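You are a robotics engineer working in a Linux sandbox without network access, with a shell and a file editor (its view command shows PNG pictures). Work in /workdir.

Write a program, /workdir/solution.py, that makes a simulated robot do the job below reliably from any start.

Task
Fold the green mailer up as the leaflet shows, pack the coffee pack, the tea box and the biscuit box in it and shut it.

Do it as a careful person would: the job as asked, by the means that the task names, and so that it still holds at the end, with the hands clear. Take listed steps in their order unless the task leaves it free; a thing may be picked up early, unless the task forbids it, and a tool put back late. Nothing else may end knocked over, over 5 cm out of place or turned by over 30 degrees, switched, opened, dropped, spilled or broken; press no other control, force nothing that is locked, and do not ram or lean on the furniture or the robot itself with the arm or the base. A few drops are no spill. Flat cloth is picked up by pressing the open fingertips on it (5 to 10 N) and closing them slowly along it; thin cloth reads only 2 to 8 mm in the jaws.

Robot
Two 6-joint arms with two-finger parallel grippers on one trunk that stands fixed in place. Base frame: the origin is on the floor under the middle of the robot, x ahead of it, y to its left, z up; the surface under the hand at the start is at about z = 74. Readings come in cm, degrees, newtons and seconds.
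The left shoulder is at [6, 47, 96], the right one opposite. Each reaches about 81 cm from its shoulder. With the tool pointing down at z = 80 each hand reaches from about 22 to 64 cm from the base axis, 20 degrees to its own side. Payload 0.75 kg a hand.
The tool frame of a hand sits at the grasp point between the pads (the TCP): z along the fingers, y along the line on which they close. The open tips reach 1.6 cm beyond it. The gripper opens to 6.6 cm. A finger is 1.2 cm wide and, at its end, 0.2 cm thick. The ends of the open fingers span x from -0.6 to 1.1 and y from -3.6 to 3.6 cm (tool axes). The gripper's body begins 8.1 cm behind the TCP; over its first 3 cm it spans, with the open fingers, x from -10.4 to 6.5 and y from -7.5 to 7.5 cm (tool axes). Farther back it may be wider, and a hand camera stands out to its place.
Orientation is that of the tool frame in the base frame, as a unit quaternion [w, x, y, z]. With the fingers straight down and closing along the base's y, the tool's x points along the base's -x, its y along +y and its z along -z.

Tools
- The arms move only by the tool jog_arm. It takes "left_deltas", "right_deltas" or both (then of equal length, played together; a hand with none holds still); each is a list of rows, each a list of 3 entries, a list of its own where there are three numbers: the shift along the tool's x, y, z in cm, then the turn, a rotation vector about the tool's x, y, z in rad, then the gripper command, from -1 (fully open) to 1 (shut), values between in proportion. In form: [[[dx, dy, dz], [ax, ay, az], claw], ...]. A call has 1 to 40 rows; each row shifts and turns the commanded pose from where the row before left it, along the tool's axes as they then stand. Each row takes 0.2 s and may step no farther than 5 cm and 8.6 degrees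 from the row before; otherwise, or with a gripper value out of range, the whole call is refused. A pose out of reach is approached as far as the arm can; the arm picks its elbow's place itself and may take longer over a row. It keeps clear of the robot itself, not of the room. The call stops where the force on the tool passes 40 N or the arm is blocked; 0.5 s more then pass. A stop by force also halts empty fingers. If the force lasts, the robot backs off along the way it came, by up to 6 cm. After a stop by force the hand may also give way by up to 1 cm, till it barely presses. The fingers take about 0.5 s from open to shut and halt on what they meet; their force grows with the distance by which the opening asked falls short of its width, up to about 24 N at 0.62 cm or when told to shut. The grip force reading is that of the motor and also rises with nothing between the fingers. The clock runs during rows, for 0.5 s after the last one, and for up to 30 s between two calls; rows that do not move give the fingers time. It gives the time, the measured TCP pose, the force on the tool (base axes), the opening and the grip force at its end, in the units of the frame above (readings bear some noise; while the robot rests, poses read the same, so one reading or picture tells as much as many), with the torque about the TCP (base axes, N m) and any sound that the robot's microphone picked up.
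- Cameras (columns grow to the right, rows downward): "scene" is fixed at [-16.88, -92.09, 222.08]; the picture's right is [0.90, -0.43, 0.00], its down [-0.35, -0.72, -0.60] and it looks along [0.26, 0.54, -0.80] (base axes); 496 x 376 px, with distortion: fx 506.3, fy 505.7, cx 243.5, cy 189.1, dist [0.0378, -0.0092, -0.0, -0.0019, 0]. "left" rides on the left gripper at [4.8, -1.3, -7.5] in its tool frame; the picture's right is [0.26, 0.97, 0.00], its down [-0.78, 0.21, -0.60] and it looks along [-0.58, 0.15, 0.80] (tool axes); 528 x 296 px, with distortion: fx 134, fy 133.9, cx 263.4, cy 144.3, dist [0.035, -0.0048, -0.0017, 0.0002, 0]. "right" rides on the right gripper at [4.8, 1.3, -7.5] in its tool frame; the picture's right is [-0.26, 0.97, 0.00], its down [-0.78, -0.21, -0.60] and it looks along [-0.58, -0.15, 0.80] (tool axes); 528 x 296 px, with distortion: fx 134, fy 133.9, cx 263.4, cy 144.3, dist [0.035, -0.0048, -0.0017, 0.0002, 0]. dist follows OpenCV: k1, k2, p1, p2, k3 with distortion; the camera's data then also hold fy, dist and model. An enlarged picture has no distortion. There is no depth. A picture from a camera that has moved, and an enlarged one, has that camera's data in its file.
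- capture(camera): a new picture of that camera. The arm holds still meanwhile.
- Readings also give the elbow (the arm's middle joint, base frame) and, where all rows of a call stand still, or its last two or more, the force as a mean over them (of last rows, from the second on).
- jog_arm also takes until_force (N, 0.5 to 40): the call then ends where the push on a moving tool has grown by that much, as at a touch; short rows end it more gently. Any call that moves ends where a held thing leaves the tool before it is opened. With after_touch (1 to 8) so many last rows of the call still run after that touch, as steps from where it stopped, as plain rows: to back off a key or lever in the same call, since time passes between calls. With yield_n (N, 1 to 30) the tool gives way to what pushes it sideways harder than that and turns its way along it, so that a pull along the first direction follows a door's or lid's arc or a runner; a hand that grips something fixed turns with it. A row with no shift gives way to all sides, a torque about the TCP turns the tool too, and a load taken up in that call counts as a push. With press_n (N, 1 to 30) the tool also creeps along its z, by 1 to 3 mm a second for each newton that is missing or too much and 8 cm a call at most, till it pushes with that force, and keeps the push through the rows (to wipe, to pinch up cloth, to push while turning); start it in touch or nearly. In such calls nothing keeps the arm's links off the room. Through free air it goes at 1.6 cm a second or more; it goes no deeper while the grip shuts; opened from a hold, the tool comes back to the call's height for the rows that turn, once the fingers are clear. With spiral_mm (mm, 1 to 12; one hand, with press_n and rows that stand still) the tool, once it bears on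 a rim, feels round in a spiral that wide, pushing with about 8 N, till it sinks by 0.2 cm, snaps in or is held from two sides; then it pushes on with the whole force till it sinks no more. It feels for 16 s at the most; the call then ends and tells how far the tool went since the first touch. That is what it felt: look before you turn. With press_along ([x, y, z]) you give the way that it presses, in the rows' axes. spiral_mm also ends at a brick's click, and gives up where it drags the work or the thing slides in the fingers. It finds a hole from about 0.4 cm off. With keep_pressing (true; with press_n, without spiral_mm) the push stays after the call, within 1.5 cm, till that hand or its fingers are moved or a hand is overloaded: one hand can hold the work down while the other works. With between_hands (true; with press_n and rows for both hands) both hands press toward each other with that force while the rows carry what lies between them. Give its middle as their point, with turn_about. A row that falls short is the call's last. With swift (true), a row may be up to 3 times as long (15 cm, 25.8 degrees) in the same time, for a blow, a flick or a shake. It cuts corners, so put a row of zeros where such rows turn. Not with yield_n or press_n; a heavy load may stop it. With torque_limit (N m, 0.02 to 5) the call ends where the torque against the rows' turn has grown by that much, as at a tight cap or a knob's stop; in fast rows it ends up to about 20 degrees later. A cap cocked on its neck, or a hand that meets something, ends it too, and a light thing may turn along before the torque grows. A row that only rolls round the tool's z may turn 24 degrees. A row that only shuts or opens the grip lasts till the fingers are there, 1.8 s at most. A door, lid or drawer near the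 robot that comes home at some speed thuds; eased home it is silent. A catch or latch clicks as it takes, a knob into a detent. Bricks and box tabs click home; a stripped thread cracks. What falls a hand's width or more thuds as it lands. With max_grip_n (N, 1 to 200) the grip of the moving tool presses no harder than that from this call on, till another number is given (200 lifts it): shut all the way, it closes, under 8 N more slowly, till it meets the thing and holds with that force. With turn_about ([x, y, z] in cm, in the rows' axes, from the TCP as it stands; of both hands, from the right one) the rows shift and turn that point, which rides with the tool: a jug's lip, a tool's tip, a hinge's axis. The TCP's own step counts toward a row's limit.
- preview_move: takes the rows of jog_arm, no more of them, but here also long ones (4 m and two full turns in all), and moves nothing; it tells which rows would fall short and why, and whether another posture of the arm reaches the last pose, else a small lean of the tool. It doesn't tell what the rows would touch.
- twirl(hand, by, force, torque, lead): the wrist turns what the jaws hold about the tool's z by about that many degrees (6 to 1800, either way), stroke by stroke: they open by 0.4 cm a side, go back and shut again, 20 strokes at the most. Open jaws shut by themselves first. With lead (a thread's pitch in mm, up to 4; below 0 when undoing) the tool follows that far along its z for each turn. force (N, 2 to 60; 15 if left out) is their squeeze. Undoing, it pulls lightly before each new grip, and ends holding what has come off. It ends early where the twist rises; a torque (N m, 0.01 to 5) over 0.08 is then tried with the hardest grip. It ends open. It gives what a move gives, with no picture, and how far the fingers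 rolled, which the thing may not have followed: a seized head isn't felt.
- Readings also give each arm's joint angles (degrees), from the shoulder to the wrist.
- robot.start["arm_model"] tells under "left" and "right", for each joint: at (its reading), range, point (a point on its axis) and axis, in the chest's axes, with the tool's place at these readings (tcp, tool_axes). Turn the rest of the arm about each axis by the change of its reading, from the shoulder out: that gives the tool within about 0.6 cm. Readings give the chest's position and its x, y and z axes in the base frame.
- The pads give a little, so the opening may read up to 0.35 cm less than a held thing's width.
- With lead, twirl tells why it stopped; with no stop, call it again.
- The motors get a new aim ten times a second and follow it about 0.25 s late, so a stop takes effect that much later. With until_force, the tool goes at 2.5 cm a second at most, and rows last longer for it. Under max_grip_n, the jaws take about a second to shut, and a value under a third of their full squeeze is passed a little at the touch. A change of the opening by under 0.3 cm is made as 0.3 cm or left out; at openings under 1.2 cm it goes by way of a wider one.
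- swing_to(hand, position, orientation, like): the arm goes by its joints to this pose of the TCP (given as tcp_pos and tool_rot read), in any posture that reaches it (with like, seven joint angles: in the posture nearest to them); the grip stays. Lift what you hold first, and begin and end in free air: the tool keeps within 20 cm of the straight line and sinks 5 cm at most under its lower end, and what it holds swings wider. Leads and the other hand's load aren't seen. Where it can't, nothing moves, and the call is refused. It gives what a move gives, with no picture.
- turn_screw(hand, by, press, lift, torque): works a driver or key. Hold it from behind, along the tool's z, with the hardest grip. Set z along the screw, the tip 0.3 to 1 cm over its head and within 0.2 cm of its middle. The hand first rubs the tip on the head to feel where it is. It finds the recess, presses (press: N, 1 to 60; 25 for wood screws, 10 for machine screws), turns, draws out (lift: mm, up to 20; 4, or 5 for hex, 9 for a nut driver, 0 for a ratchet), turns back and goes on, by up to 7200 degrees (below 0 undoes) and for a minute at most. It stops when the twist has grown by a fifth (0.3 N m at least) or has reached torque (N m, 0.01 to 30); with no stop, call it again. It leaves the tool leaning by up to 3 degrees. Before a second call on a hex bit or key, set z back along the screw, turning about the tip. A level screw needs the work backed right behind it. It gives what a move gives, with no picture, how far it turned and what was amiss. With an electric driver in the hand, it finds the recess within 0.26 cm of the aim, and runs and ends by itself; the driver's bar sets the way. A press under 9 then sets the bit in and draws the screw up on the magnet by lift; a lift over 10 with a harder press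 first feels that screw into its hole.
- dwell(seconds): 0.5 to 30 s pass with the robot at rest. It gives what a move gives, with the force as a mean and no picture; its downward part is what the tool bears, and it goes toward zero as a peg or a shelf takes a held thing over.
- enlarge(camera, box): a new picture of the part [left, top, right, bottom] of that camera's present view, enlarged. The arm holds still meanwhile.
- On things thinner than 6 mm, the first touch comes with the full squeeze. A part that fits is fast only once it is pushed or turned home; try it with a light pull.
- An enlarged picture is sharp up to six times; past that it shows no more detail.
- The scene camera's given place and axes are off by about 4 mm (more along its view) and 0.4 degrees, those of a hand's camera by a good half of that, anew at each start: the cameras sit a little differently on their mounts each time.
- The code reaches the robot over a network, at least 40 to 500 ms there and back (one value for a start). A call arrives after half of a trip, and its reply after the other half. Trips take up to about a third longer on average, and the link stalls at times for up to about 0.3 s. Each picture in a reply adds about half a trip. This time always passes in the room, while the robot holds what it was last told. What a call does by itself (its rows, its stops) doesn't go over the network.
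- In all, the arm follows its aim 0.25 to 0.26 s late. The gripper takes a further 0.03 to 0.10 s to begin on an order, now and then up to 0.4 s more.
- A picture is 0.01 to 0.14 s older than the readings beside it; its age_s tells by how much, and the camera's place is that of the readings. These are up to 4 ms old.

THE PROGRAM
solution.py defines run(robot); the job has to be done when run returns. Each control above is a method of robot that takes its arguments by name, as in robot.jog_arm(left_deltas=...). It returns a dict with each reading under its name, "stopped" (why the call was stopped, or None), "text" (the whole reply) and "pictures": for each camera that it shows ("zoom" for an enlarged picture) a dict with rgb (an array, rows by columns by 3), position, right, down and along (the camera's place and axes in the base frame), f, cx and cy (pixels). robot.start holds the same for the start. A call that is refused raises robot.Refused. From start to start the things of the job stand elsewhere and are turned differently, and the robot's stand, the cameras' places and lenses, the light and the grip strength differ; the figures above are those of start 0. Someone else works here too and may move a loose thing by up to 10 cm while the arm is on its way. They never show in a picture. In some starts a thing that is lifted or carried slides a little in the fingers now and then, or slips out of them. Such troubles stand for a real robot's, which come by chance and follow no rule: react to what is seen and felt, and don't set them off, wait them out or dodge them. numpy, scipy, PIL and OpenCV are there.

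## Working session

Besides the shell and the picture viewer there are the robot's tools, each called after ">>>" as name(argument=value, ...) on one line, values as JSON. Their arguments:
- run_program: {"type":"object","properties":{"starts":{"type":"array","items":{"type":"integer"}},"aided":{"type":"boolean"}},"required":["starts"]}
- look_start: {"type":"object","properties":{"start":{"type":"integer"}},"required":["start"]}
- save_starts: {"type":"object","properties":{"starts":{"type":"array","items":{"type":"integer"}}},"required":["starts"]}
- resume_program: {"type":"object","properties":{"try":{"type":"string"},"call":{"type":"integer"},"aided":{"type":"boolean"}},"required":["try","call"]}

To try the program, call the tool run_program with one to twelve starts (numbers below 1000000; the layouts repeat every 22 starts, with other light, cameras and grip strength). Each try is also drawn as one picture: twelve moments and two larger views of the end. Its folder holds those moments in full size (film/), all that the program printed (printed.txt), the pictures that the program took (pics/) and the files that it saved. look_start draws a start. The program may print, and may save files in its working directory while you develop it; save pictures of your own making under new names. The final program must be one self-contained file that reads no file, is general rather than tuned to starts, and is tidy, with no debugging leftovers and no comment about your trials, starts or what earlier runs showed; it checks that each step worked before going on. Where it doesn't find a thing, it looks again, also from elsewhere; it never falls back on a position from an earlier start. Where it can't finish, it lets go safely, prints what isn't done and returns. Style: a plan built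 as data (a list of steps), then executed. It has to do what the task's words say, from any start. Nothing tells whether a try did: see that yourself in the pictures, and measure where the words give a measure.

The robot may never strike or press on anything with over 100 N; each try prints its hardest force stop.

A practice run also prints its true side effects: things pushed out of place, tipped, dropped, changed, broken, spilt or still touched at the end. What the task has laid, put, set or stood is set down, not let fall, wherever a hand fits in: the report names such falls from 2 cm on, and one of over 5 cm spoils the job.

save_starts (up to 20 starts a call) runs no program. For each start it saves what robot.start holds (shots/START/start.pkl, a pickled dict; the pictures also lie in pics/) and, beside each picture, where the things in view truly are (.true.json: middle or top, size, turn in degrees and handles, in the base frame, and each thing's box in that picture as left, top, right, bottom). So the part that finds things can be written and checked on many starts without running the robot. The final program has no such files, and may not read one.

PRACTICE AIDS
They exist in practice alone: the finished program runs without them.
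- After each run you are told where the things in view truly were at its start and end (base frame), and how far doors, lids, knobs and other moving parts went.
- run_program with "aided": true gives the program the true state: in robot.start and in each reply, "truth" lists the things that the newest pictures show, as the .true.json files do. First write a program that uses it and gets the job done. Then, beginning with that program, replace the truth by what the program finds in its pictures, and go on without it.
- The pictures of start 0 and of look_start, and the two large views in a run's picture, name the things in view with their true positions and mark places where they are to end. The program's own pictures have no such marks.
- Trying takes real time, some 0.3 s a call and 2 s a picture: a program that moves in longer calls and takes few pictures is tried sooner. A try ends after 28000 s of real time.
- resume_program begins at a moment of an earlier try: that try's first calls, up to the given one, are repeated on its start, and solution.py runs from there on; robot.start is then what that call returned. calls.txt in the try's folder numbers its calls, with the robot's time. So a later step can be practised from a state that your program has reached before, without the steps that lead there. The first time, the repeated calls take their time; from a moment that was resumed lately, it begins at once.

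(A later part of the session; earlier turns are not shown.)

>>> run_program(starts=[1000,1001,1002,1003,1004,1005,1006,1007,1008,1009,1010,1011])

```text
start 1000: the program ran to its end; ended at 1534 s after 666 calls; force stops 1, the hardest at 40 N; side effects: none; picture: runs/108_start1000/film.png
truly, at the start (base frame, cm): green mailer middle [29.0, -3.1, 74.1], turned -58.0 degrees; coffee pack middle [51.9, 28.5, 75.6], turned -131.0 degrees; green mailer inside top [29.3, -2.9, 74.3], turned -58.0 degrees; tea box middle [31.9, 34.9, 75.5], turned 66.0 degrees; biscuit box middle [34.1, -31.9, 75.3], turned 34.0 degrees; green mailer left back ear middle [30.1, 12.6, 74.1], turned to 0.0 degrees (shut 90.0, open 0.0); green mailer right outer wall middle [36.1, -14.6, 74.1], turned to 0.0 degrees (shut 90.0, open 0.0); green mailer left lid wing middle [38.7, 16.5, 74.1], turned to 0.0 degrees (shut 90.0, open 0.0); green mailer right wall top middle [37.9, -17.6, 74.1], turned to 0.0 degrees (shut 90.0, open 0.0); green mailer right back ear middle [43.5, -9.1, 74.1], turned to 0.0 degrees (shut 90.0, open 0.0); green mailer right front ear middle [27.9, -18.8, 74.1], turned to -0.0 degrees (shut 90.0, open 0.0); green mailer right inner wall middle [39.7, -20.5, 74.1], turned to 0.0 degrees (shut 90.0, open 0.0); green mailer left outer wall middle [21.9, 8.4, 74.1], turned to 0.0 degrees (shut 90.0, open 0.0); green mailer left wall top middle [20.1, 11.4, 74.1], turned to 0.0 degrees (shut 90.0, open 0.0); green mailer back wall middle [36.9, 1.8, 74.1], turned to -0.0 degrees (shut 90.0, open 0.0); green mailer left inner wall middle [18.3, 14.3, 74.1], turned to 0.0 degrees (shut 90.0, open 0.0)
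truly, at the end (base frame, cm): green mailer right wall top middle [35.7, -12.1, 80.4], turned to 94.4 degrees (shut 90.0, open 0.0); green mailer right outer wall middle [35.6, -12.5, 77.3], turned to 89.6 degrees (shut 90.0, open 0.0); green mailer right lid wing middle [35.8, -11.4, 77.9], turned to 88.9 degrees (shut 90.0, open 0.0); green mailer right inner wall middle [35.7, -11.8, 77.3], turned to 85.0 degrees (shut 90.0, open 0.0)
truly, parts that move: green mailer left back ear turns from 90 (shut) to 0 (open) degrees: 0 at the start, -72.5 to 150.9 on the way, 89.6 at the end; green mailer right outer wall turns from 90 (shut) to 0 (open) degrees: 0 at the start, 0 to 90.4 on the way, 89.6 at the end; green mailer left lid wing turns from 90 (shut) to 0 (open) degrees: 0 at the start, -15.8 to 92.1 on the way, 88.9 at the end; green mailer right wall top turns from 90 (shut) to 0 (open) degrees: 0 at the start, 0 to 99.4 on the way, 94.4 at the end; green mailer right back ear turns from 90 (shut) to 0 (open) degrees: 0 at the start, -72.4 to 150.2 on the way, 89.6 at the end; green mailer right front ear turns from 90 (shut) to 0 (open) degrees: -0 at the start, -0 to 150.2 on the way, 89.5 at the end; green mailer right inner wall turns from 90 (shut) to 0 (open) degrees: 0 at the start, 0 to 108.8 on the way, 85 at the end; green mailer left outer wall turns from 90 (shut) to 0 (open) degrees: 0 at the start, -0.1 to 90.7 on the way, 89.6 at the end
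lay the blank straight: an arm was stopped: stopped in row 15 (left hand): the force on the tool passed its limit at 40 N (the readings are from after the stop); the commanded pose is now the measured one
The mailer is folded, packed and shut.

start 1001: the program ran to its end; ended at 1506 s after 621 calls; force stops 0; side effects: none; picture: runs/108_start1001/film.png
truly, at the start (base frame, cm): green mailer middle [31.4, 1.1, 74.1], turned -102.0 degrees; coffee pack middle [29.2, 32.3, 75.6], turned -63.0 degrees; green mailer inside top [31.8, 1.1, 74.3], turned -102.0 degrees; tea box middle [51.2, 23.2, 75.5], turned 84.0 degrees; biscuit box middle [38.4, -30.5, 75.3], turned -126.0 degrees; green mailer left inner wall middle [35.5, 21.1, 74.1], turned to 0.0 degrees (shut 90.0, open 0.0); green mailer left wall top middle [34.8, 17.8, 74.1], turned to 0.0 degrees (shut 90.0, open 0.0); green mailer left back ear middle [43.0, 11.8, 74.1], turned to 0.0 degrees (shut 90.0, open 0.0); green mailer left outer wall middle [34.1, 14.4, 74.1], turned to 0.0 degrees (shut 90.0, open 0.0); green mailer right outer wall middle [28.7, -12.1, 74.1], turned to 0.0 degrees (shut 90.0, open 0.0); green mailer left lid wing middle [51.9, 8.7, 74.1], turned to 0.0 degrees (shut 90.0, open 0.0); green mailer right front ear middle [19.9, -9.5, 74.1], turned to -0.0 degrees (shut 90.0, open 0.0); green mailer front wall middle [22.3, 3.0, 74.1], turned to 0.0 degrees (shut 90.0, open 0.0); green mailer right wall top middle [28.0, -15.5, 74.1], turned to 0.0 degrees (shut 90.0, open 0.0); green mailer left front ear middle [25.0, 15.5, 74.1], turned to -0.0 degrees (shut 90.0, open 0.0); green mailer right back ear middle [37.8, -13.2, 74.1], turned to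 0.0 degrees (shut 90.0, open 0.0)
truly, at the end (base frame, cm): green mailer middle [37.3, -3.1, 74.1], turned -98.0 degrees; green mailer right wall top middle [35.9, -13.1, 80.4], turned to 94.4 degrees (shut 90.0, open 0.0); green mailer right outer wall middle [35.9, -13.4, 77.3], turned to 89.6 degrees (shut 90.0, open 0.0); green mailer right lid wing middle [36.0, -12.3, 77.9], turned to 89.0 degrees (shut 90.0, open 0.0); green mailer right inner wall middle [36.0, -12.7, 77.3], turned to 85.0 degrees (shut 90.0, open 0.0)
truly, parts that move: green mailer left inner wall turns from 90 (shut) to 0 (open) degrees: 0 at the start, 0 to 105.7 on the way, 84.6 at the end; green mailer left wall top turns from 90 (shut) to 0 (open) degrees: 0 at the start, -0.6 to 98.7 on the way, 94.7 at the end; green mailer left back ear turns from 90 (shut) to 0 (open) degrees: 0 at the start, -72.9 to 155.9 on the way, 89.6 at the end; green mailer left outer wall turns from 90 (shut) to 0 (open) degrees: 0 at the start, -0.1 to 90.5 on the way, 89.6 at the end; green mailer right outer wall turns from 90 (shut) to 0 (open) degrees: 0 at the start, -0.1 to 90.5 on the way, 89.6 at the end; green mailer left lid wing turns from 90 (shut) to 0 (open) degrees: 0 at the start, -8.1 to 91.5 on the way, 89 at the end; green mailer right front ear turns from 90 (shut) to 0 (open) degrees: -0 at the start, -0.9 to 154.1 on the way, 89.5 at the end; green mailer front wall turns from 90 (shut) to 0 (open) degrees: 0 at the start, 0 to 134.8 on the way, 89.2 at the end
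The mailer is folded, packed and shut.

start 1002: the program ran to its end; ended at 1576 s after 633 calls; force stops 0; side effects: none; picture: runs/108_start1002/film.png
truly, at the start (base frame, cm): green mailer middle [29.2, 3.6, 74.1], turned -110.0 degrees; coffee pack middle [31.8, 43.9, 75.6], turned 153.0 degrees; green mailer inside top [29.5, 3.4, 74.3], turned -110.0 degrees; tea box middle [24.5, 32.8, 75.5], turned -99.0 degrees; biscuit box middle [28.6, -31.0, 75.3], turned -78.0 degrees; green mailer back wall middle [37.9, 0.4, 74.1], turned to -0.0 degrees (shut 90.0, open 0.0); green mailer right back ear middle [33.5, -11.5, 74.1], turned to 0.0 degrees (shut 90.0, open 0.0); green mailer right lid wing middle [42.7, -13.6, 74.1], turned to 0.0 degrees (shut 90.0, open 0.0); green mailer lid middle [46.5, -2.7, 74.1], turned to -0.0 degrees (shut 90.0, open 0.0); green mailer right outer wall middle [24.6, -9.1, 74.1], turned to 0.0 degrees (shut 90.0, open 0.0); green mailer right wall top middle [23.4, -12.4, 74.1], turned to 0.0 degrees (shut 90.0, open 0.0); green mailer right inner wall middle [22.2, -15.6, 74.1], turned to 0.0 degrees (shut 90.0, open 0.0); green mailer left back ear middle [42.1, 12.4, 74.1], turned to 0.0 degrees (shut 90.0, open 0.0); green mailer front wall middle [20.4, 6.7, 74.1], turned to 0.0 degrees (shut 90.0, open 0.0); green mailer left inner wall middle [36.1, 22.8, 74.1], turned to 0.0 degrees (shut 90.0, open 0.0); green mailer right front ear middle [16.2, -5.3, 74.1], turned to -0.0 degrees (shut 90.0, open 0.0)
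truly, at the end (base frame, cm): green mailer right wall top middle [35.8, -12.3, 80.4], turned to 94.1 degrees (shut 90.0, open 0.0); green mailer right outer wall middle [35.8, -12.6, 77.3], turned to 89.6 degrees (shut 90.0, open 0.0); green mailer right lid wing middle [35.9, -11.5, 77.9], turned to 89.0 degrees (shut 90.0, open 0.0); green mailer right inner wall middle [35.9, -11.9, 77.3], turned to 85.2 degrees (shut 90.0, open 0.0)
truly, parts that move: green mailer back wall turns from 90 (shut) to 0 (open) degrees: -0 at the start, -0.8 to 159.7 on the way, 91.2 at the end; green mailer right back ear turns from 90 (shut) to 0 (open) degrees: 0 at the start, -69.3 to 147.3 on the way, 89.6 at the end; green mailer right lid wing turns from 90 (shut) to 0 (open) degrees: 0 at the start, -8.1 to 92.8 on the way, 89 at the end; green mailer lid turns from 90 (shut) to 0 (open) degrees: -0 at the start, -51.5 to 91 on the way, 91 at the end; green mailer right outer wall turns from 90 (shut) to 0 (open) degrees: 0 at the start, 0 to 90.4 on the way, 89.6 at the end; green mailer right wall top turns from 90 (shut) to 0 (open) degrees: 0 at the start, 0 to 99.4 on the way, 94.1 at the end; green mailer right inner wall turns from 90 (shut) to 0 (open) degrees: 0 at the start, 0 to 108.7 on the way, 85.2 at the end; green mailer left back ear turns from 90 (shut) to 0 (open) degrees: 0 at the start, -70.5 to 150.6 on the way, 89.6 at the end
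The mailer is folded, packed and shut.

start 1003: the program ran to its end; ended at 1796 s after 713 calls; force stops 0; side effects: none; picture: runs/108_start1003/film.png
truly, at the start (base frame, cm): green mailer middle [26.7, 2.2, 74.1], turned -95.0 degrees; coffee pack middle [22.5, 34.0, 75.6], turned -172.0 degrees; green mailer inside top [27.1, 2.1, 74.3], turned -95.0 degrees; tea box middle [56.1, 26.1, 75.5], turned -170.0 degrees; biscuit box middle [35.9, -34.1, 75.3], turned 124.0 degrees; green mailer right back ear middle [34.6, -11.4, 74.1], turned to 0.0 degrees (shut 90.0, open 0.0); green mailer right lid wing middle [44.0, -11.1, 74.1], turned to 0.0 degrees (shut 90.0, open 0.0); green mailer back wall middle [36.0, 1.3, 74.1], turned to -0.0 degrees (shut 90.0, open 0.0); green mailer right outer wall middle [25.4, -11.3, 74.1], turned to 0.0 degrees (shut 90.0, open 0.0); green mailer right wall top middle [25.1, -14.7, 74.1], turned to 0.0 degrees (shut 90.0, open 0.0); green mailer lid middle [45.1, 0.4, 74.1], turned to -0.0 degrees (shut 90.0, open 0.0); green mailer left back ear middle [37.0, 14.0, 74.1], turned to 0.0 degrees (shut 90.0, open 0.0); green mailer right inner wall middle [24.7, -18.2, 74.1], turned to 0.0 degrees (shut 90.0, open 0.0); green mailer left lid wing middle [46.3, 11.9, 74.1], turned to 0.0 degrees (shut 90.0, open 0.0); green mailer left inner wall middle [28.6, 22.5, 74.1], turned to 0.0 degrees (shut 90.0, open 0.0); green mailer left wall top middle [28.3, 19.1, 74.1], turned to 0.0 degrees (shut 90.0, open 0.0)
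truly, at the end (base frame, cm): green mailer right wall top middle [36.7, -12.6, 80.4], turned to 93.4 degrees (shut 90.0, open 0.0); green mailer right outer wall middle [36.6, -12.9, 77.3], turned to 89.6 degrees (shut 90.0, open 0.0); green mailer right lid wing middle [36.8, -11.8, 77.9], turned to 89.0 degrees (shut 90.0, open 0.0); green mailer right inner wall middle [36.7, -12.2, 77.3], turned to 86.0 degrees (shut 90.0, open 0.0)
truly, parts that move: green mailer right back ear turns from 90 (shut) to 0 (open) degrees: 0 at the start, -66.7 to 146.1 on the way, 89.6 at the end; green mailer right lid wing turns from 90 (shut) to 0 (open) degrees: 0 at the start, -8.5 to 92.1 on the way, 89 at the end; green mailer back wall turns from 90 (shut) to 0 (open) degrees: -0 at the start, -0.5 to 159.3 on the way, 91.2 at the end; green mailer right outer wall turns from 90 (shut) to 0 (open) degrees: 0 at the start, 0 to 90.3 on the way, 89.6 at the end; green mailer right wall top turns from 90 (shut) to 0 (open) degrees: 0 at the start, 0 to 99.3 on the way, 93.4 at the end; green mailer lid turns from 90 (shut) to 0 (open) degrees: -0 at the start, -51.1 to 91 on the way, 91 at the end; green mailer left back ear turns from 90 (shut) to 0 (open) degrees: 0 at the start, -69.2 to 150.3 on the way, 89.5 at the end; green mailer right inner wall turns from 90 (shut) to 0 (open) degrees: 0 at the start, 0 to 110.2 on the way, 86 at the end
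pack the tea box: the hand has no room at the tea box
The mailer is folded, packed and shut.

start 1004: the program ran to its end; ended at 1584 s after 651 calls; force stops 0; side effects: none; picture: runs/108_start1004/film.png
truly, at the start (base frame, cm): green mailer middle [23.4, 2.0, 74.1], turned -87.0 degrees; coffee pack middle [27.7, 34.9, 75.6], turned -55.0 degrees; green mailer inside top [23.8, 2.0, 74.3], turned -87.0 degrees; tea box middle [50.0, 24.1, 75.5], turned -42.0 degrees; biscuit box middle [35.2, -31.9, 75.3], turned -60.0 degrees; green mailer right outer wall middle [24.2, -11.5, 74.1], turned to 0.0 degrees (shut 90.0, open 0.0); green mailer right back ear middle [33.3, -10.1, 74.1], turned to 0.0 degrees (shut 90.0, open 0.0); green mailer right wall top middle [24.4, -14.9, 74.1], turned to 0.0 degrees (shut 90.0, open 0.0); green mailer left back ear middle [31.8, 15.3, 74.1], turned to 0.0 degrees (shut 90.0, open 0.0); green mailer right inner wall middle [24.7, -18.4, 74.1], turned to 0.0 degrees (shut 90.0, open 0.0); green mailer back wall middle [32.7, 2.6, 74.1], turned to -0.0 degrees (shut 90.0, open 0.0); green mailer left lid wing middle [41.2, 14.7, 74.1], turned to 0.0 degrees (shut 90.0, open 0.0); green mailer right front ear middle [15.0, -11.3, 74.1], turned to -0.0 degrees (shut 90.0, open 0.0); green mailer left inner wall middle [22.2, 22.4, 74.1], turned to 0.0 degrees (shut 90.0, open 0.0); green mailer left wall top middle [22.4, 19.0, 74.1], turned to 0.0 degrees (shut 90.0, open 0.0); green mailer right lid wing middle [42.6, -8.4, 74.1], turned to 0.0 degrees (shut 90.0, open 0.0)
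truly, at the end (base frame, cm): green mailer right wall top middle [36.1, -12.9, 80.4], turned to 93.6 degrees (shut 90.0, open 0.0); green mailer right outer wall middle [36.1, -13.3, 77.3], turned to 89.6 degrees (shut 90.0, open 0.0); green mailer right lid wing middle [36.2, -12.2, 77.9], turned to 88.8 degrees (shut 90.0, open 0.0); green mailer right inner wall middle [36.2, -12.6, 77.3], turned to 85.9 degrees (shut 90.0, open 0.0)
truly, parts that move: green mailer right outer wall turns from 90 (shut) to 0 (open) degrees: 0 at the start, 0 to 90.4 on the way, 89.6 at the end; green mailer right back ear turns from 90 (shut) to 0 (open) degrees: 0 at the start, -69.6 to 150.4 on the way, 89.6 at the end; green mailer right wall top turns from 90 (shut) to 0 (open) degrees: 0 at the start, 0 to 99.5 on the way, 93.6 at the end; green mailer left back ear turns from 90 (shut) to 0 (open) degrees: 0 at the start, -70.9 to 155.1 on the way, 89.6 at the end; green mailer right inner wall turns from 90 (shut) to 0 (open) degrees: 0 at the start, 0 to 109.4 on the way, 85.9 at the end; green mailer back wall turns from 90 (shut) to 0 (open) degrees: -0 at the start, -0.4 to 159.9 on the way, 91.2 at the end; green mailer left lid wing turns from 90 (shut) to 0 (open) degrees: 0 at the start, -17.1 to 91.6 on the way, 89 at the end; green mailer right front ear turns from 90 (shut) to 0 (open) degrees: -0 at the start, -1.1 to 152.4 on the way, 89.5 at the end
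The mailer is folded, packed and shut.

start 1005: the program ran to its end; ended at 1550 s after 653 calls; force stops 0; side effects: none; picture: runs/108_start1005/film.png
truly, at the start (base frame, cm): green mailer middle [29.6, 1.2, 74.1], turned -89.0 degrees; coffee pack middle [29.1, 33.3, 75.6], turned 150.0 degrees; green mailer inside top [30.0, 1.2, 74.3], turned -89.0 degrees; tea box middle [43.7, 31.6, 75.5], turned -93.0 degrees; biscuit box middle [41.7, -30.3, 75.3], turned -145.0 degrees; green mailer right outer wall middle [29.7, -12.3, 74.1], turned to 0.0 degrees (shut 90.0, open 0.0); green mailer right back ear middle [38.9, -11.4, 74.1], turned to 0.0 degrees (shut 90.0, open 0.0); green mailer right wall top middle [29.7, -15.8, 74.1], turned to 0.0 degrees (shut 90.0, open 0.0); green mailer back wall middle [38.9, 1.3, 74.1], turned to -0.0 degrees (shut 90.0, open 0.0); green mailer right inner wall middle [29.8, -19.2, 74.1], turned to 0.0 degrees (shut 90.0, open 0.0); green mailer right front ear middle [20.5, -11.6, 74.1], turned to -0.0 degrees (shut 90.0, open 0.0); green mailer right lid wing middle [48.2, -10.2, 74.1], turned to 0.0 degrees (shut 90.0, open 0.0); green mailer front wall middle [20.3, 1.1, 74.1], turned to 0.0 degrees (shut 90.0, open 0.0); green mailer lid middle [48.0, 1.4, 74.1], turned to -0.0 degrees (shut 90.0, open 0.0); green mailer left inner wall middle [29.4, 21.6, 74.1], turned to 0.0 degrees (shut 90.0, open 0.0); green mailer left back ear middle [38.6, 14.0, 74.1], turned to 0.0 degrees (shut 90.0, open 0.0)
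truly, at the end (base frame, cm): green mailer right wall top middle [34.5, -13.5, 80.4], turned to 94.8 degrees (shut 90.0, open 0.0); green mailer right outer wall middle [34.4, -13.8, 77.3], turned to 89.6 degrees (shut 90.0, open 0.0); green mailer right lid wing middle [34.6, -12.8, 77.9], turned to 89.0 degrees (shut 90.0, open 0.0); green mailer right inner wall middle [34.5, -13.1, 77.3], turned to 84.6 degrees (shut 90.0, open 0.0)
truly, parts that move: green mailer right outer wall turns from 90 (shut) to 0 (open) degrees: 0 at the start, 0 to 90.4 on the way, 89.6 at the end; green mailer right back ear turns from 90 (shut) to 0 (open) degrees: 0 at the start, -70.8 to 148.3 on the way, 89.6 at the end; green mailer right wall top turns from 90 (shut) to 0 (open) degrees: 0 at the start, 0 to 99.4 on the way, 94.8 at the end; green mailer back wall turns from 90 (shut) to 0 (open) degrees: -0 at the start, -0.5 to 160.1 on the way, 91.2 at the end; green mailer right inner wall turns from 90 (shut) to 0 (open) degrees: 0 at the start, 0 to 109.1 on the way, 84.6 at the end; green mailer right front ear turns from 90 (shut) to 0 (open) degrees: -0 at the start, -0.1 to 153.8 on the way, 89.5 at the end; green mailer right lid wing turns from 90 (shut) to 0 (open) degrees: 0 at the start, -8.2 to 92.4 on the way, 89 at the end; green mailer front wall turns from 90 (shut) to 0 (open) degrees: 0 at the start, 0 to 133 on the way, 89.2 at the end
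The mailer is folded, packed and shut.

start 1006: the program ran to its end; ended at 1770 s after 636 calls; force stops 0; side effects: none; picture: runs/108_start1006/film.png
truly, at the start (base frame, cm): green mailer middle [34.1, 9.1, 74.1], turned -82.0 degrees; coffee pack middle [54.4, 32.6, 75.6], turned -35.0 degrees; green mailer inside top [34.4, 9.2, 74.3], turned -82.0 degrees; tea box middle [37.3, 47.6, 75.5], turned -147.0 degrees; biscuit box middle [49.1, -30.5, 75.3], turned 144.0 degrees; green mailer left inner wall middle [31.1, 29.3, 74.1], turned to 0.0 degrees (shut 90.0, open 0.0); green mailer left wall top middle [31.6, 25.9, 74.1], turned to 0.0 degrees (shut 90.0, open 0.0); green mailer left back ear middle [41.3, 23.0, 74.1], turned to 0.0 degrees (shut 90.0, open 0.0); green mailer left outer wall middle [32.1, 22.5, 74.1], turned to 0.0 degrees (shut 90.0, open 0.0); green mailer right front ear middle [26.8, -4.8, 74.1], turned to -0.0 degrees (shut 90.0, open 0.0); green mailer left lid wing middle [50.8, 23.2, 74.1], turned to 0.0 degrees (shut 90.0, open 0.0); green mailer front wall middle [24.9, 7.8, 74.1], turned to 0.0 degrees (shut 90.0, open 0.0); green mailer right outer wall middle [36.0, -4.3, 74.1], turned to 0.0 degrees (shut 90.0, open 0.0); green mailer left front ear middle [23.2, 20.4, 74.1], turned to -0.0 degrees (shut 90.0, open 0.0); green mailer right wall top middle [36.5, -7.7, 74.1], turned to 0.0 degrees (shut 90.0, open 0.0); green mailer right inner wall middle [37.0, -11.1, 74.1], turned to 0.0 degrees (shut 90.0, open 0.0)
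truly, at the end (base frame, cm): green mailer middle [36.8, -3.0, 74.1], turned -97.0 degrees; green mailer right wall top middle [35.5, -12.9, 80.4], turned to 93.8 degrees (shut 90.0, open 0.0); green mailer right outer wall middle [35.5, -13.2, 77.3], turned to 89.6 degrees (shut 90.0, open 0.0); green mailer right lid wing middle [35.6, -12.1, 77.9], turned to 89.0 degrees (shut 90.0, open 0.0); green mailer right inner wall middle [35.6, -12.5, 77.3], turned to 85.5 degrees (shut 90.0, open 0.0)
truly, parts that move: green mailer left inner wall turns from 90 (shut) to 0 (open) degrees: 0 at the start, 0 to 110.8 on the way, 86.2 at the end; green mailer left wall top turns from 90 (shut) to 0 (open) degrees: 0 at the start, -0.7 to 98.4 on the way, 93.2 at the end; green mailer left back ear turns from 90 (shut) to 0 (open) degrees: 0 at the start, -70.9 to 153.4 on the way, 89.5 at the end; green mailer left outer wall turns from 90 (shut) to 0 (open) degrees: 0 at the start, -0.1 to 90.4 on the way, 89.6 at the end; green mailer right front ear turns from 90 (shut) to 0 (open) degrees: -0 at the start, -0 to 155.2 on the way, 89.5 at the end; green mailer left lid wing turns from 90 (shut) to 0 (open) degrees: 0 at the start, -13.4 to 90.9 on the way, 88.9 at the end; green mailer front wall turns from 90 (shut) to 0 (open) degrees: 0 at the start, 0 to 130.6 on the way, 89.2 at the end; green mailer right outer wall turns from 90 (shut) to 0 (open) degrees: 0 at the start, 0 to 90.4 on the way, 89.6 at the end
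The mailer is folded, packed and shut.

start 1007: the program ran to its end; ended at 1648 s after 714 calls; force stops 0; side effects: none; picture: runs/108_start1007/film.png
truly, at the start (base frame, cm): green mailer middle [33.9, 3.7, 74.1], turned -54.0 degrees; coffee pack middle [33.8, 44.2, 75.6], turned 26.0 degrees; green mailer inside top [34.2, 4.0, 74.3], turned -54.0 degrees; tea box middle [34.6, 33.2, 75.5], turned -93.0 degrees; biscuit box middle [24.6, -39.2, 75.3], turned 66.0 degrees; green mailer right outer wall middle [41.8, -7.2, 74.1], turned to 0.0 degrees (shut 90.0, open 0.0); green mailer right front ear middle [33.9, -12.0, 74.1], turned to -0.0 degrees (shut 90.0, open 0.0); green mailer front wall middle [26.4, -1.7, 74.1], turned to 0.0 degrees (shut 90.0, open 0.0); green mailer right wall top middle [43.8, -10.0, 74.1], turned to 0.0 degrees (shut 90.0, open 0.0); green mailer right inner wall middle [45.8, -12.8, 74.1], turned to 0.0 degrees (shut 90.0, open 0.0); green mailer right back ear middle [48.8, -1.2, 74.1], turned to 0.0 degrees (shut 90.0, open 0.0); green mailer back wall middle [41.4, 9.2, 74.1], turned to -0.0 degrees (shut 90.0, open 0.0); green mailer left lid wing middle [42.2, 24.0, 74.1], turned to 0.0 degrees (shut 90.0, open 0.0); green mailer left back ear middle [33.9, 19.4, 74.1], turned to 0.0 degrees (shut 90.0, open 0.0); green mailer left front ear middle [19.0, 8.7, 74.1], turned to -0.0 degrees (shut 90.0, open 0.0); green mailer left outer wall middle [26.0, 14.7, 74.1], turned to 0.0 degrees (shut 90.0, open 0.0)
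truly, at the end (base frame, cm): green mailer right wall top middle [36.5, -12.5, 80.4], turned to 94.0 degrees (shut 90.0, open 0.0); green mailer right outer wall middle [36.5, -12.8, 77.3], turned to 89.6 degrees (shut 90.0, open 0.0); green mailer right lid wing middle [36.7, -11.7, 77.9], turned to 88.9 degrees (shut 90.0, open 0.0); green mailer right inner wall middle [36.6, -12.1, 77.3], turned to 85.4 degrees (shut 90.0, open 0.0)
truly, parts that move: green mailer right outer wall turns from 90 (shut) to 0 (open) degrees: 0 at the start, 0 to 90.4 on the way, 89.6 at the end; green mailer right front ear turns from 90 (shut) to 0 (open) degrees: -0 at the start, -0.5 to 154.5 on the way, 89.5 at the end; green mailer front wall turns from 90 (shut) to 0 (open) degrees: 0 at the start, 0 to 133.7 on the way, 89.2 at the end; green mailer right wall top turns from 90 (shut) to 0 (open) degrees: 0 at the start, 0 to 99.4 on the way, 94 at the end; green mailer right inner wall turns from 90 (shut) to 0 (open) degrees: 0 at the start, -0.1 to 107.9 on the way, 85.4 at the end; green mailer right back ear turns from 90 (shut) to 0 (open) degrees: 0 at the start, -71.3 to 148.1 on the way, 89.6 at the end; green mailer back wall turns from 90 (shut) to 0 (open) degrees: -0 at the start, -0.7 to 160.3 on the way, 91.1 at the end; green mailer left lid wing turns from 90 (shut) to 0 (open) degrees: 0 at the start, -14.8 to 91.3 on the way, 88.9 at the end
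The mailer is folded, packed and shut.

start 1008: the program ran to its end; ended at 1463 s after 627 calls; force stops 0; side effects: none; picture: runs/108_start1008/film.png
truly, at the start (base frame, cm): green mailer middle [33.8, -3.8, 74.1], turned -118.0 degrees; coffee pack middle [21.8, 31.3, 75.6], turned -8.0 degrees; green mailer inside top [34.1, -4.0, 74.3], turned -118.0 degrees; tea box middle [41.9, 29.5, 75.5], turned 116.0 degrees; biscuit box middle [41.2, -31.8, 75.3], turned 48.0 degrees; green mailer left inner wall middle [43.5, 14.1, 74.1], turned to 0.0 degrees (shut 90.0, open 0.0); green mailer left front ear middle [31.8, 11.7, 74.1], turned to -0.0 degrees (shut 90.0, open 0.0); green mailer left wall top middle [41.9, 11.1, 74.1], turned to 0.0 degrees (shut 90.0, open 0.0); green mailer left outer wall middle [40.2, 8.0, 74.1], turned to 0.0 degrees (shut 90.0, open 0.0); green mailer right outer wall middle [27.4, -15.7, 74.1], turned to 0.0 degrees (shut 90.0, open 0.0); green mailer right back ear middle [35.8, -19.4, 74.1], turned to 0.0 degrees (shut 90.0, open 0.0); green mailer back wall middle [42.0, -8.3, 74.1], turned to -0.0 degrees (shut 90.0, open 0.0); green mailer right wall top middle [25.7, -18.8, 74.1], turned to 0.0 degrees (shut 90.0, open 0.0); green mailer right inner wall middle [24.1, -21.8, 74.1], turned to 0.0 degrees (shut 90.0, open 0.0); green mailer front wall middle [25.6, 0.6, 74.1], turned to 0.0 degrees (shut 90.0, open 0.0); green mailer left back ear middle [47.9, 3.0, 74.1], turned to 0.0 degrees (shut 90.0, open 0.0)
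truly, at the end (base frame, cm): green mailer middle [36.4, -3.2, 74.1], turned -97.0 degrees; green mailer right wall top middle [35.2, -13.2, 80.4], turned to 94.7 degrees (shut 90.0, open 0.0); green mailer right outer wall middle [35.1, -13.5, 77.3], turned to 89.6 degrees (shut 90.0, open 0.0); green mailer right lid wing middle [35.3, -12.4, 77.9], turned to 89.0 degrees (shut 90.0, open 0.0); green mailer right inner wall middle [35.2, -12.8, 77.3], turned to 84.6 degrees (shut 90.0, open 0.0)
truly, parts that move: green mailer left inner wall turns from 90 (shut) to 0 (open) degrees: 0 at the start, 0 to 110 on the way, 85.4 at the end; green mailer left front ear turns from 90 (shut) to 0 (open) degrees: -0 at the start, -1.4 to 152.5 on the way, 89.5 at the end; green mailer left wall top turns from 90 (shut) to 0 (open) degrees: 0 at the start, -0.6 to 98.7 on the way, 94 at the end; green mailer left outer wall turns from 90 (shut) to 0 (open) degrees: 0 at the start, -0.1 to 90.4 on the way, 89.6 at the end; green mailer right outer wall turns from 90 (shut) to 0 (open) degrees: 0 at the start, 0 to 90.4 on the way, 89.6 at the end; green mailer right back ear turns from 90 (shut) to 0 (open) degrees: 0 at the start, -68.6 to 146 on the way, 89.6 at the end; green mailer back wall turns from 90 (shut) to 0 (open) degrees: -0 at the start, -0.6 to 159.7 on the way, 91.2 at the end; green mailer right wall top turns from 90 (shut) to 0 (open) degrees: 0 at the start, 0 to 99.5 on the way, 94.7 at the end
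The mailer is folded, packed and shut.

start 1009: the program ran to its end; ended at 1610 s after 618 calls; force stops 0; side effects: none; picture: runs/108_start1009/film.png
truly, at the start (base frame, cm): green mailer middle [32.6, 5.3, 74.1], turned -91.0 degrees; coffee pack middle [50.0, 27.7, 75.6], turned 28.0 degrees; green mailer inside top [33.0, 5.3, 74.3], turned -91.0 degrees; tea box middle [35.7, 44.2, 75.5], turned -127.0 degrees; biscuit box middle [29.7, -29.8, 75.3], turned 4.0 degrees; green mailer left wall top middle [32.9, 22.3, 74.1], turned to 0.0 degrees (shut 90.0, open 0.0); green mailer left inner wall middle [33.0, 25.7, 74.1], turned to 0.0 degrees (shut 90.0, open 0.0); green mailer left outer wall middle [32.8, 18.8, 74.1], turned to 0.0 degrees (shut 90.0, open 0.0); green mailer left back ear middle [42.0, 17.9, 74.1], turned to 0.0 degrees (shut 90.0, open 0.0); green mailer left front ear middle [23.6, 18.2, 74.1], turned to -0.0 degrees (shut 90.0, open 0.0); green mailer right outer wall middle [32.3, -8.2, 74.1], turned to 0.0 degrees (shut 90.0, open 0.0); green mailer right front ear middle [23.2, -7.3, 74.1], turned to -0.0 degrees (shut 90.0, open 0.0); green mailer right wall top middle [32.3, -11.7, 74.1], turned to 0.0 degrees (shut 90.0, open 0.0); green mailer left lid wing middle [51.3, 16.5, 74.1], turned to 0.0 degrees (shut 90.0, open 0.0); green mailer front wall middle [23.3, 5.5, 74.1], turned to 0.0 degrees (shut 90.0, open 0.0); green mailer right inner wall middle [32.2, -15.1, 74.1], turned to 0.0 degrees (shut 90.0, open 0.0)
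truly, at the end (base frame, cm): green mailer middle [36.9, -3.0, 74.1], turned -96.0 degrees; green mailer right wall top middle [35.9, -13.0, 80.4], turned to 94.6 degrees (shut 90.0, open 0.0); green mailer right outer wall middle [35.8, -13.3, 77.3], turned to 89.6 degrees (shut 90.0, open 0.0); green mailer right lid wing middle [36.0, -12.2, 77.9], turned to 89.0 degrees (shut 90.0, open 0.0); green mailer right inner wall middle [35.9, -12.6, 77.3], turned to 84.8 degrees (shut 90.0, open 0.0)
truly, parts that move: green mailer left wall top turns from 90 (shut) to 0 (open) degrees: 0 at the start, -0.6 to 99.2 on the way, 93.9 at the end; green mailer left inner wall turns from 90 (shut) to 0 (open) degrees: 0 at the start, 0 to 109.9 on the way, 85.5 at the end; green mailer left outer wall turns from 90 (shut) to 0 (open) degrees: 0 at the start, -0.1 to 90.5 on the way, 89.6 at the end; green mailer left back ear turns from 90 (shut) to 0 (open) degrees: 0 at the start, -72.8 to 152.6 on the way, 89.6 at the end; green mailer left front ear turns from 90 (shut) to 0 (open) degrees: -0 at the start, -1.4 to 153.3 on the way, 89.5 at the end; green mailer right outer wall turns from 90 (shut) to 0 (open) degrees: 0 at the start, 0 to 90.4 on the way, 89.6 at the end; green mailer right front ear turns from 90 (shut) to 0 (open) degrees: -0 at the start, -0.4 to 154 on the way, 89.5 at the end; green mailer right wall top turns from 90 (shut) to 0 (open) degrees: 0 at the start, 0 to 99.4 on the way, 94.6 at the end
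The mailer is folded, packed and shut.

start 1010: the program ran to its end; ended at 1828 s after 830 calls; force stops 0; side effects: none; picture: runs/108_start1010/film.png
truly, at the start (base frame, cm): green mailer middle [32.2, 8.5, 74.1], turned -97.0 degrees; coffee pack middle [23.5, 33.7, 75.6], turned 172.0 degrees; green mailer inside top [32.6, 8.4, 74.3], turned -97.0 degrees; tea box middle [54.3, 29.7, 75.5], turned 48.0 degrees; biscuit box middle [37.4, -33.0, 75.3], turned -84.0 degrees; green mailer left wall top middle [34.2, 25.3, 74.1], turned to 0.0 degrees (shut 90.0, open 0.0); green mailer left inner wall middle [34.6, 28.7, 74.1], turned to 0.0 degrees (shut 90.0, open 0.0); green mailer left outer wall middle [33.8, 21.9, 74.1], turned to 0.0 degrees (shut 90.0, open 0.0); green mailer left back ear middle [42.8, 20.1, 74.1], turned to 0.0 degrees (shut 90.0, open 0.0); green mailer right outer wall middle [30.7, -4.9, 74.1], turned to 0.0 degrees (shut 90.0, open 0.0); green mailer right back ear middle [39.9, -5.3, 74.1], turned to 0.0 degrees (shut 90.0, open 0.0); green mailer right wall top middle [30.3, -8.4, 74.1], turned to 0.0 degrees (shut 90.0, open 0.0); green mailer right inner wall middle [29.9, -11.8, 74.1], turned to 0.0 degrees (shut 90.0, open 0.0); green mailer left front ear middle [24.6, 22.2, 74.1], turned to -0.0 degrees (shut 90.0, open 0.0); green mailer right front ear middle [21.6, -3.1, 74.1], turned to -0.0 degrees (shut 90.0, open 0.0); green mailer back wall middle [41.5, 7.4, 74.1], turned to -0.0 degrees (shut 90.0, open 0.0)
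truly, at the end (base frame, cm): green mailer right wall top middle [35.9, -13.4, 80.4], turned to 94.8 degrees (shut 90.0, open 0.0); green mailer right outer wall middle [35.9, -13.8, 77.3], turned to 89.6 degrees (shut 90.0, open 0.0); green mailer right lid wing middle [36.1, -12.7, 77.9], turned to 89.0 degrees (shut 90.0, open 0.0); green mailer right inner wall middle [36.0, -13.0, 77.3], turned to 84.6 degrees (shut 90.0, open 0.0)
truly, parts that move: green mailer left wall top turns from 90 (shut) to 0 (open) degrees: 0 at the start, -0.6 to 97.6 on the way, 93.2 at the end; green mailer left inner wall turns from 90 (shut) to 0 (open) degrees: 0 at the start, 0 to 110.2 on the way, 86.3 at the end; green mailer left outer wall turns from 90 (shut) to 0 (open) degrees: 0 at the start, -0.1 to 90.4 on the way, 89.6 at the end; green mailer left back ear turns from 90 (shut) to 0 (open) degrees: 0 at the start, -72.9 to 151.8 on the way, 89.6 at the end; green mailer right outer wall turns from 90 (shut) to 0 (open) degrees: 0 at the start, 0 to 90.4 on the way, 89.6 at the end; green mailer right back ear turns from 90 (shut) to 0 (open) degrees: 0 at the start, -72.4 to 149.2 on the way, 89.5 at the end; green mailer right wall top turns from 90 (shut) to 0 (open) degrees: 0 at the start, 0 to 99.4 on the way, 94.8 at the end; green mailer right inner wall turns from 90 (shut) to 0 (open) degrees: 0 at the start, -0.1 to 109.6 on the way, 84.6 at the end
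find the blank and the goods: the pictures of the blank do not agree
find the blank and the goods: the pictures of the blank do not agree
pack the tea box: the hand has no room at the tea box
The mailer is folded, packed and shut.

start 1011: the program ran to its end; ended at 1462 s after 621 calls; force stops 0; side effects: none; picture: runs/108_start1011/film.png
truly, at the start (base frame, cm): green mailer middle [30.3, 7.1, 74.1], turned -99.0 degrees; coffee pack middle [26.6, 45.8, 75.6], turned 135.0 degrees; green mailer inside top [30.7, 7.0, 74.3], turned -99.0 degrees; tea box middle [51.4, 27.9, 75.5], turned 100.0 degrees; biscuit box middle [30.7, -31.3, 75.3], turned -26.0 degrees; green mailer left inner wall middle [33.4, 27.3, 74.1], turned to 0.0 degrees (shut 90.0, open 0.0); green mailer left wall top middle [32.9, 23.9, 74.1], turned to 0.0 degrees (shut 90.0, open 0.0); green mailer left outer wall middle [32.4, 20.4, 74.1], turned to 0.0 degrees (shut 90.0, open 0.0); green mailer right outer wall middle [28.2, -6.2, 74.1], turned to 0.0 degrees (shut 90.0, open 0.0); green mailer right wall top middle [27.7, -9.7, 74.1], turned to 0.0 degrees (shut 90.0, open 0.0); green mailer right back ear middle [37.4, -6.9, 74.1], turned to 0.0 degrees (shut 90.0, open 0.0); green mailer right front ear middle [19.3, -4.1, 74.1], turned to -0.0 degrees (shut 90.0, open 0.0); green mailer left back ear middle [41.3, 18.3, 74.1], turned to 0.0 degrees (shut 90.0, open 0.0); green mailer right inner wall middle [27.2, -13.1, 74.1], turned to 0.0 degrees (shut 90.0, open 0.0); green mailer left front ear middle [23.2, 21.1, 74.1], turned to -0.0 degrees (shut 90.0, open 0.0); green mailer back wall middle [39.5, 5.7, 74.1], turned to -0.0 degrees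 (shut 90.0, open 0.0)
truly, at the end (base frame, cm): green mailer right wall top middle [34.8, -12.2, 80.4], turned to 94.8 degrees (shut 90.0, open 0.0); green mailer right outer wall middle [34.7, -12.6, 77.3], turned to 89.6 degrees (shut 90.0, open 0.0); green mailer right lid wing middle [34.9, -11.5, 77.9], turned to 89.0 degrees (shut 90.0, open 0.0); green mailer right inner wall middle [34.8, -11.9, 77.3], turned to 84.6 degrees (shut 90.0, open 0.0)
truly, parts that move: green mailer left inner wall turns from 90 (shut) to 0 (open) degrees: 0 at the start, 0 to 108.8 on the way, 85.7 at the end; green mailer left wall top turns from 90 (shut) to 0 (open) degrees: 0 at the start, -0.8 to 97.9 on the way, 93.7 at the end; green mailer left outer wall turns from 90 (shut) to 0 (open) degrees: 0 at the start, -0.1 to 90.4 on the way, 89.6 at the end; green mailer right outer wall turns from 90 (shut) to 0 (open) degrees: 0 at the start, 0 to 90.4 on the way, 89.6 at the end; green mailer right wall top turns from 90 (shut) to 0 (open) degrees: 0 at the start, 0 to 99.5 on the way, 94.8 at the end; green mailer right back ear turns from 90 (shut) to 0 (open) degrees: 0 at the start, -71.8 to 146.8 on the way, 89.6 at the end; green mailer right front ear turns from 90 (shut) to 0 (open) degrees: -0 at the start, -0 to 155.7 on the way, 89.5 at the end; green mailer left back ear turns from 90 (shut) to 0 (open) degrees: 0 at the start, -72.5 to 149.3 on the way, 89.6 at the end
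The mailer is folded, packed and shut.
```

```bash
cd /workdir && cmp solution.py old/final_108.py && echo same && wc -l solution.py && ls runs | grep '^108' && ls runs/108_start1011 && cat runs/108_start1010/printed.txt | head -40
```

```text
same
2022 solution.py
108_start1000
108_start1001
108_start1002
108_start1003
108_start1004
108_start1005
108_start1006
108_start1007
108_start1008
108_start1009
108_start1010
108_start1011
calls.txt
film
film.png
pics
printed.txt
solution.py
find the blank and the goods: the pictures of the blank do not agree
find the blank and the goods: the pictures of the blank do not agree
pack the tea box: the hand has no room at the tea box
The mailer is folded, packed and shut.
```

View /workdir/runs/108_start1011/film.png

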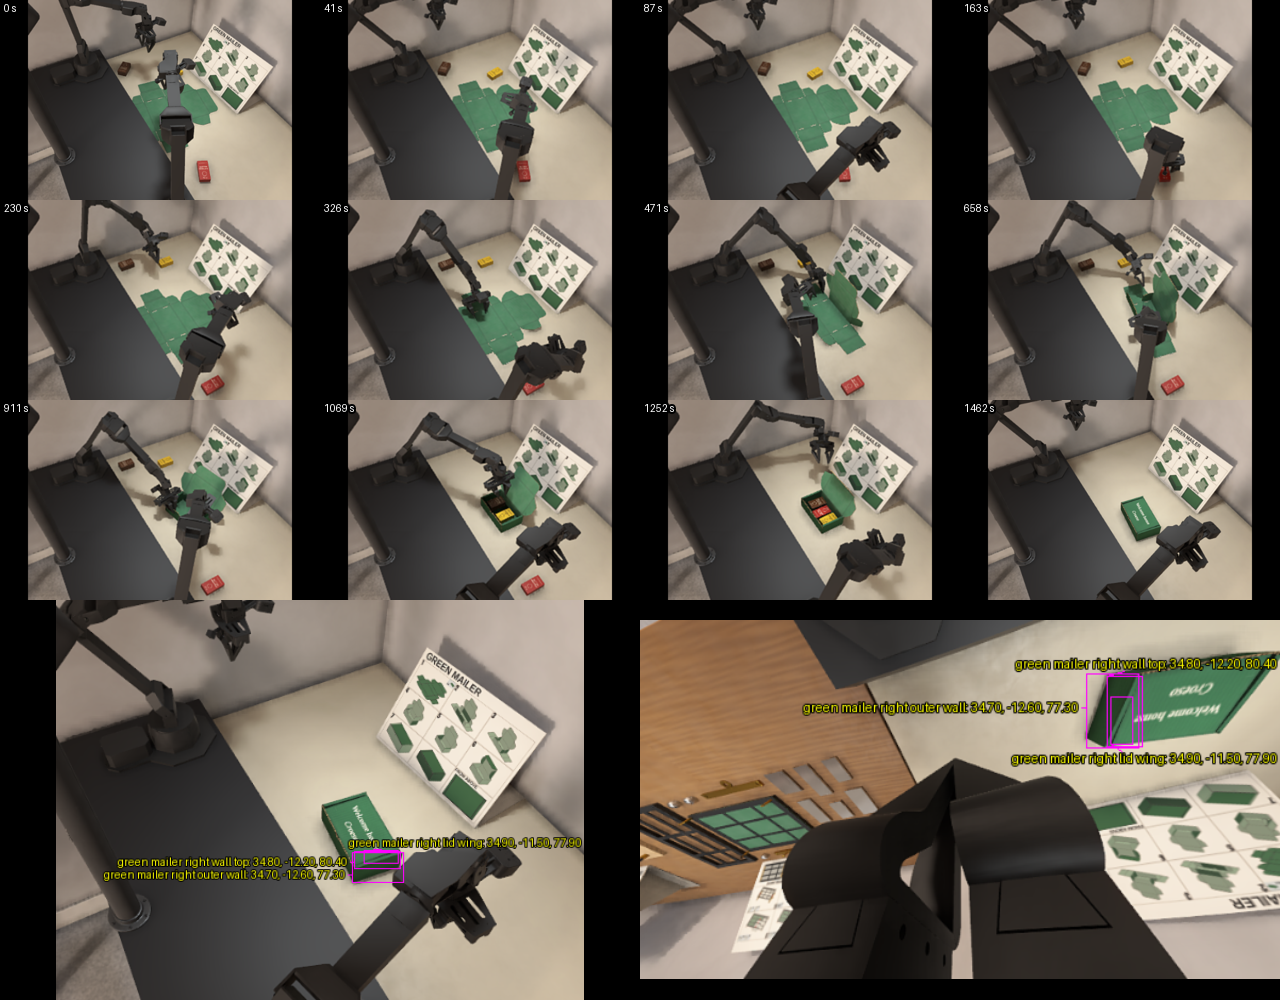

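View /workdir/runs/108_start1010/film.png

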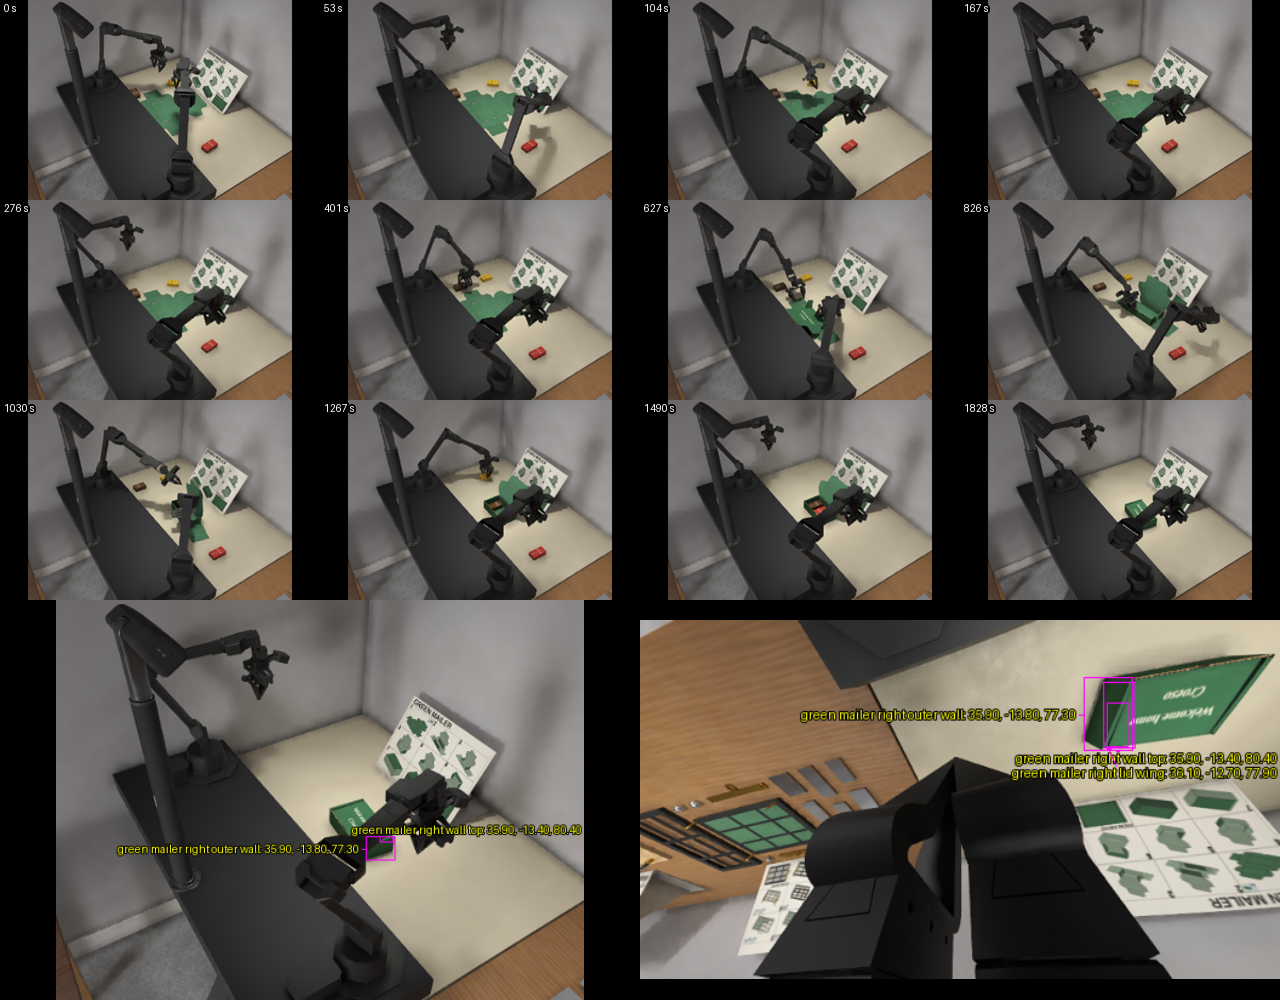

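```bash
cd /workdir && for s in $(seq 1000 1011); do echo "== $s"; cat runs/108_start$s/printed.txt; done; ls runs/108_start1010/film; ls runs/108_start1010/pics | head -50
```

```text
== 1000
lay the blank straight: an arm was stopped: stopped in row 15 (left hand): the force on the tool passed its limit at 40 N (the readings are from after the stop); the commanded pose is now the measured one
The mailer is folded, packed and shut.
== 1001
The mailer is folded, packed and shut.
== 1002
The mailer is folded, packed and shut.
== 1003
pack the tea box: the hand has no room at the tea box
The mailer is folded, packed and shut.
== 1004
The mailer is folded, packed and shut.
== 1005
The mailer is folded, packed and shut.
== 1006
The mailer is folded, packed and shut.
== 1007
The mailer is folded, packed and shut.
== 1008
The mailer is folded, packed and shut.
== 1009
The mailer is folded, packed and shut.
== 1010
find the blank and the goods: the pictures of the blank do not agree
find the blank and the goods: the pictures of the blank do not agree
pack the tea box: the hand has no room at the tea box
The mailer is folded, packed and shut.
== 1011
The mailer is folded, packed and shut.
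00_0s.png
01_53s.png
02_104s.png
03_167s.png
04_276s.png
05_401s.png
06_627s.png
07_826s.png
08_1030s.png
09_1267s.png
10_1490s.png
11_1828s.png
000_left.json
000_left.png
000_right.json
000_right.png
000_scene.json
000_scene.png
006_left.json
006_left.png
009_left.json
009_left.png
011_left.json
011_left.png
014_left.json
014_left.png
016_left.json
016_left.png
019_left.json
019_left.png
021_left.json
021_left.png
024_left.json
024_left.png
026_left.json
026_left.png
029_left.json
029_left.png
031_right.json
031_right.png
034_right.json
034_right.png
036_right.json
036_right.png
039_right.json
039_right.png
041_right.json
041_right.png
044_right.json
044_right.png
046_right.json
046_right.png
049_right.json
049_right.png
051_right.json
051_right.png
054_right.json
054_right.png
055_scene.json
055_scene.png
062_left.json
062_left.png
```

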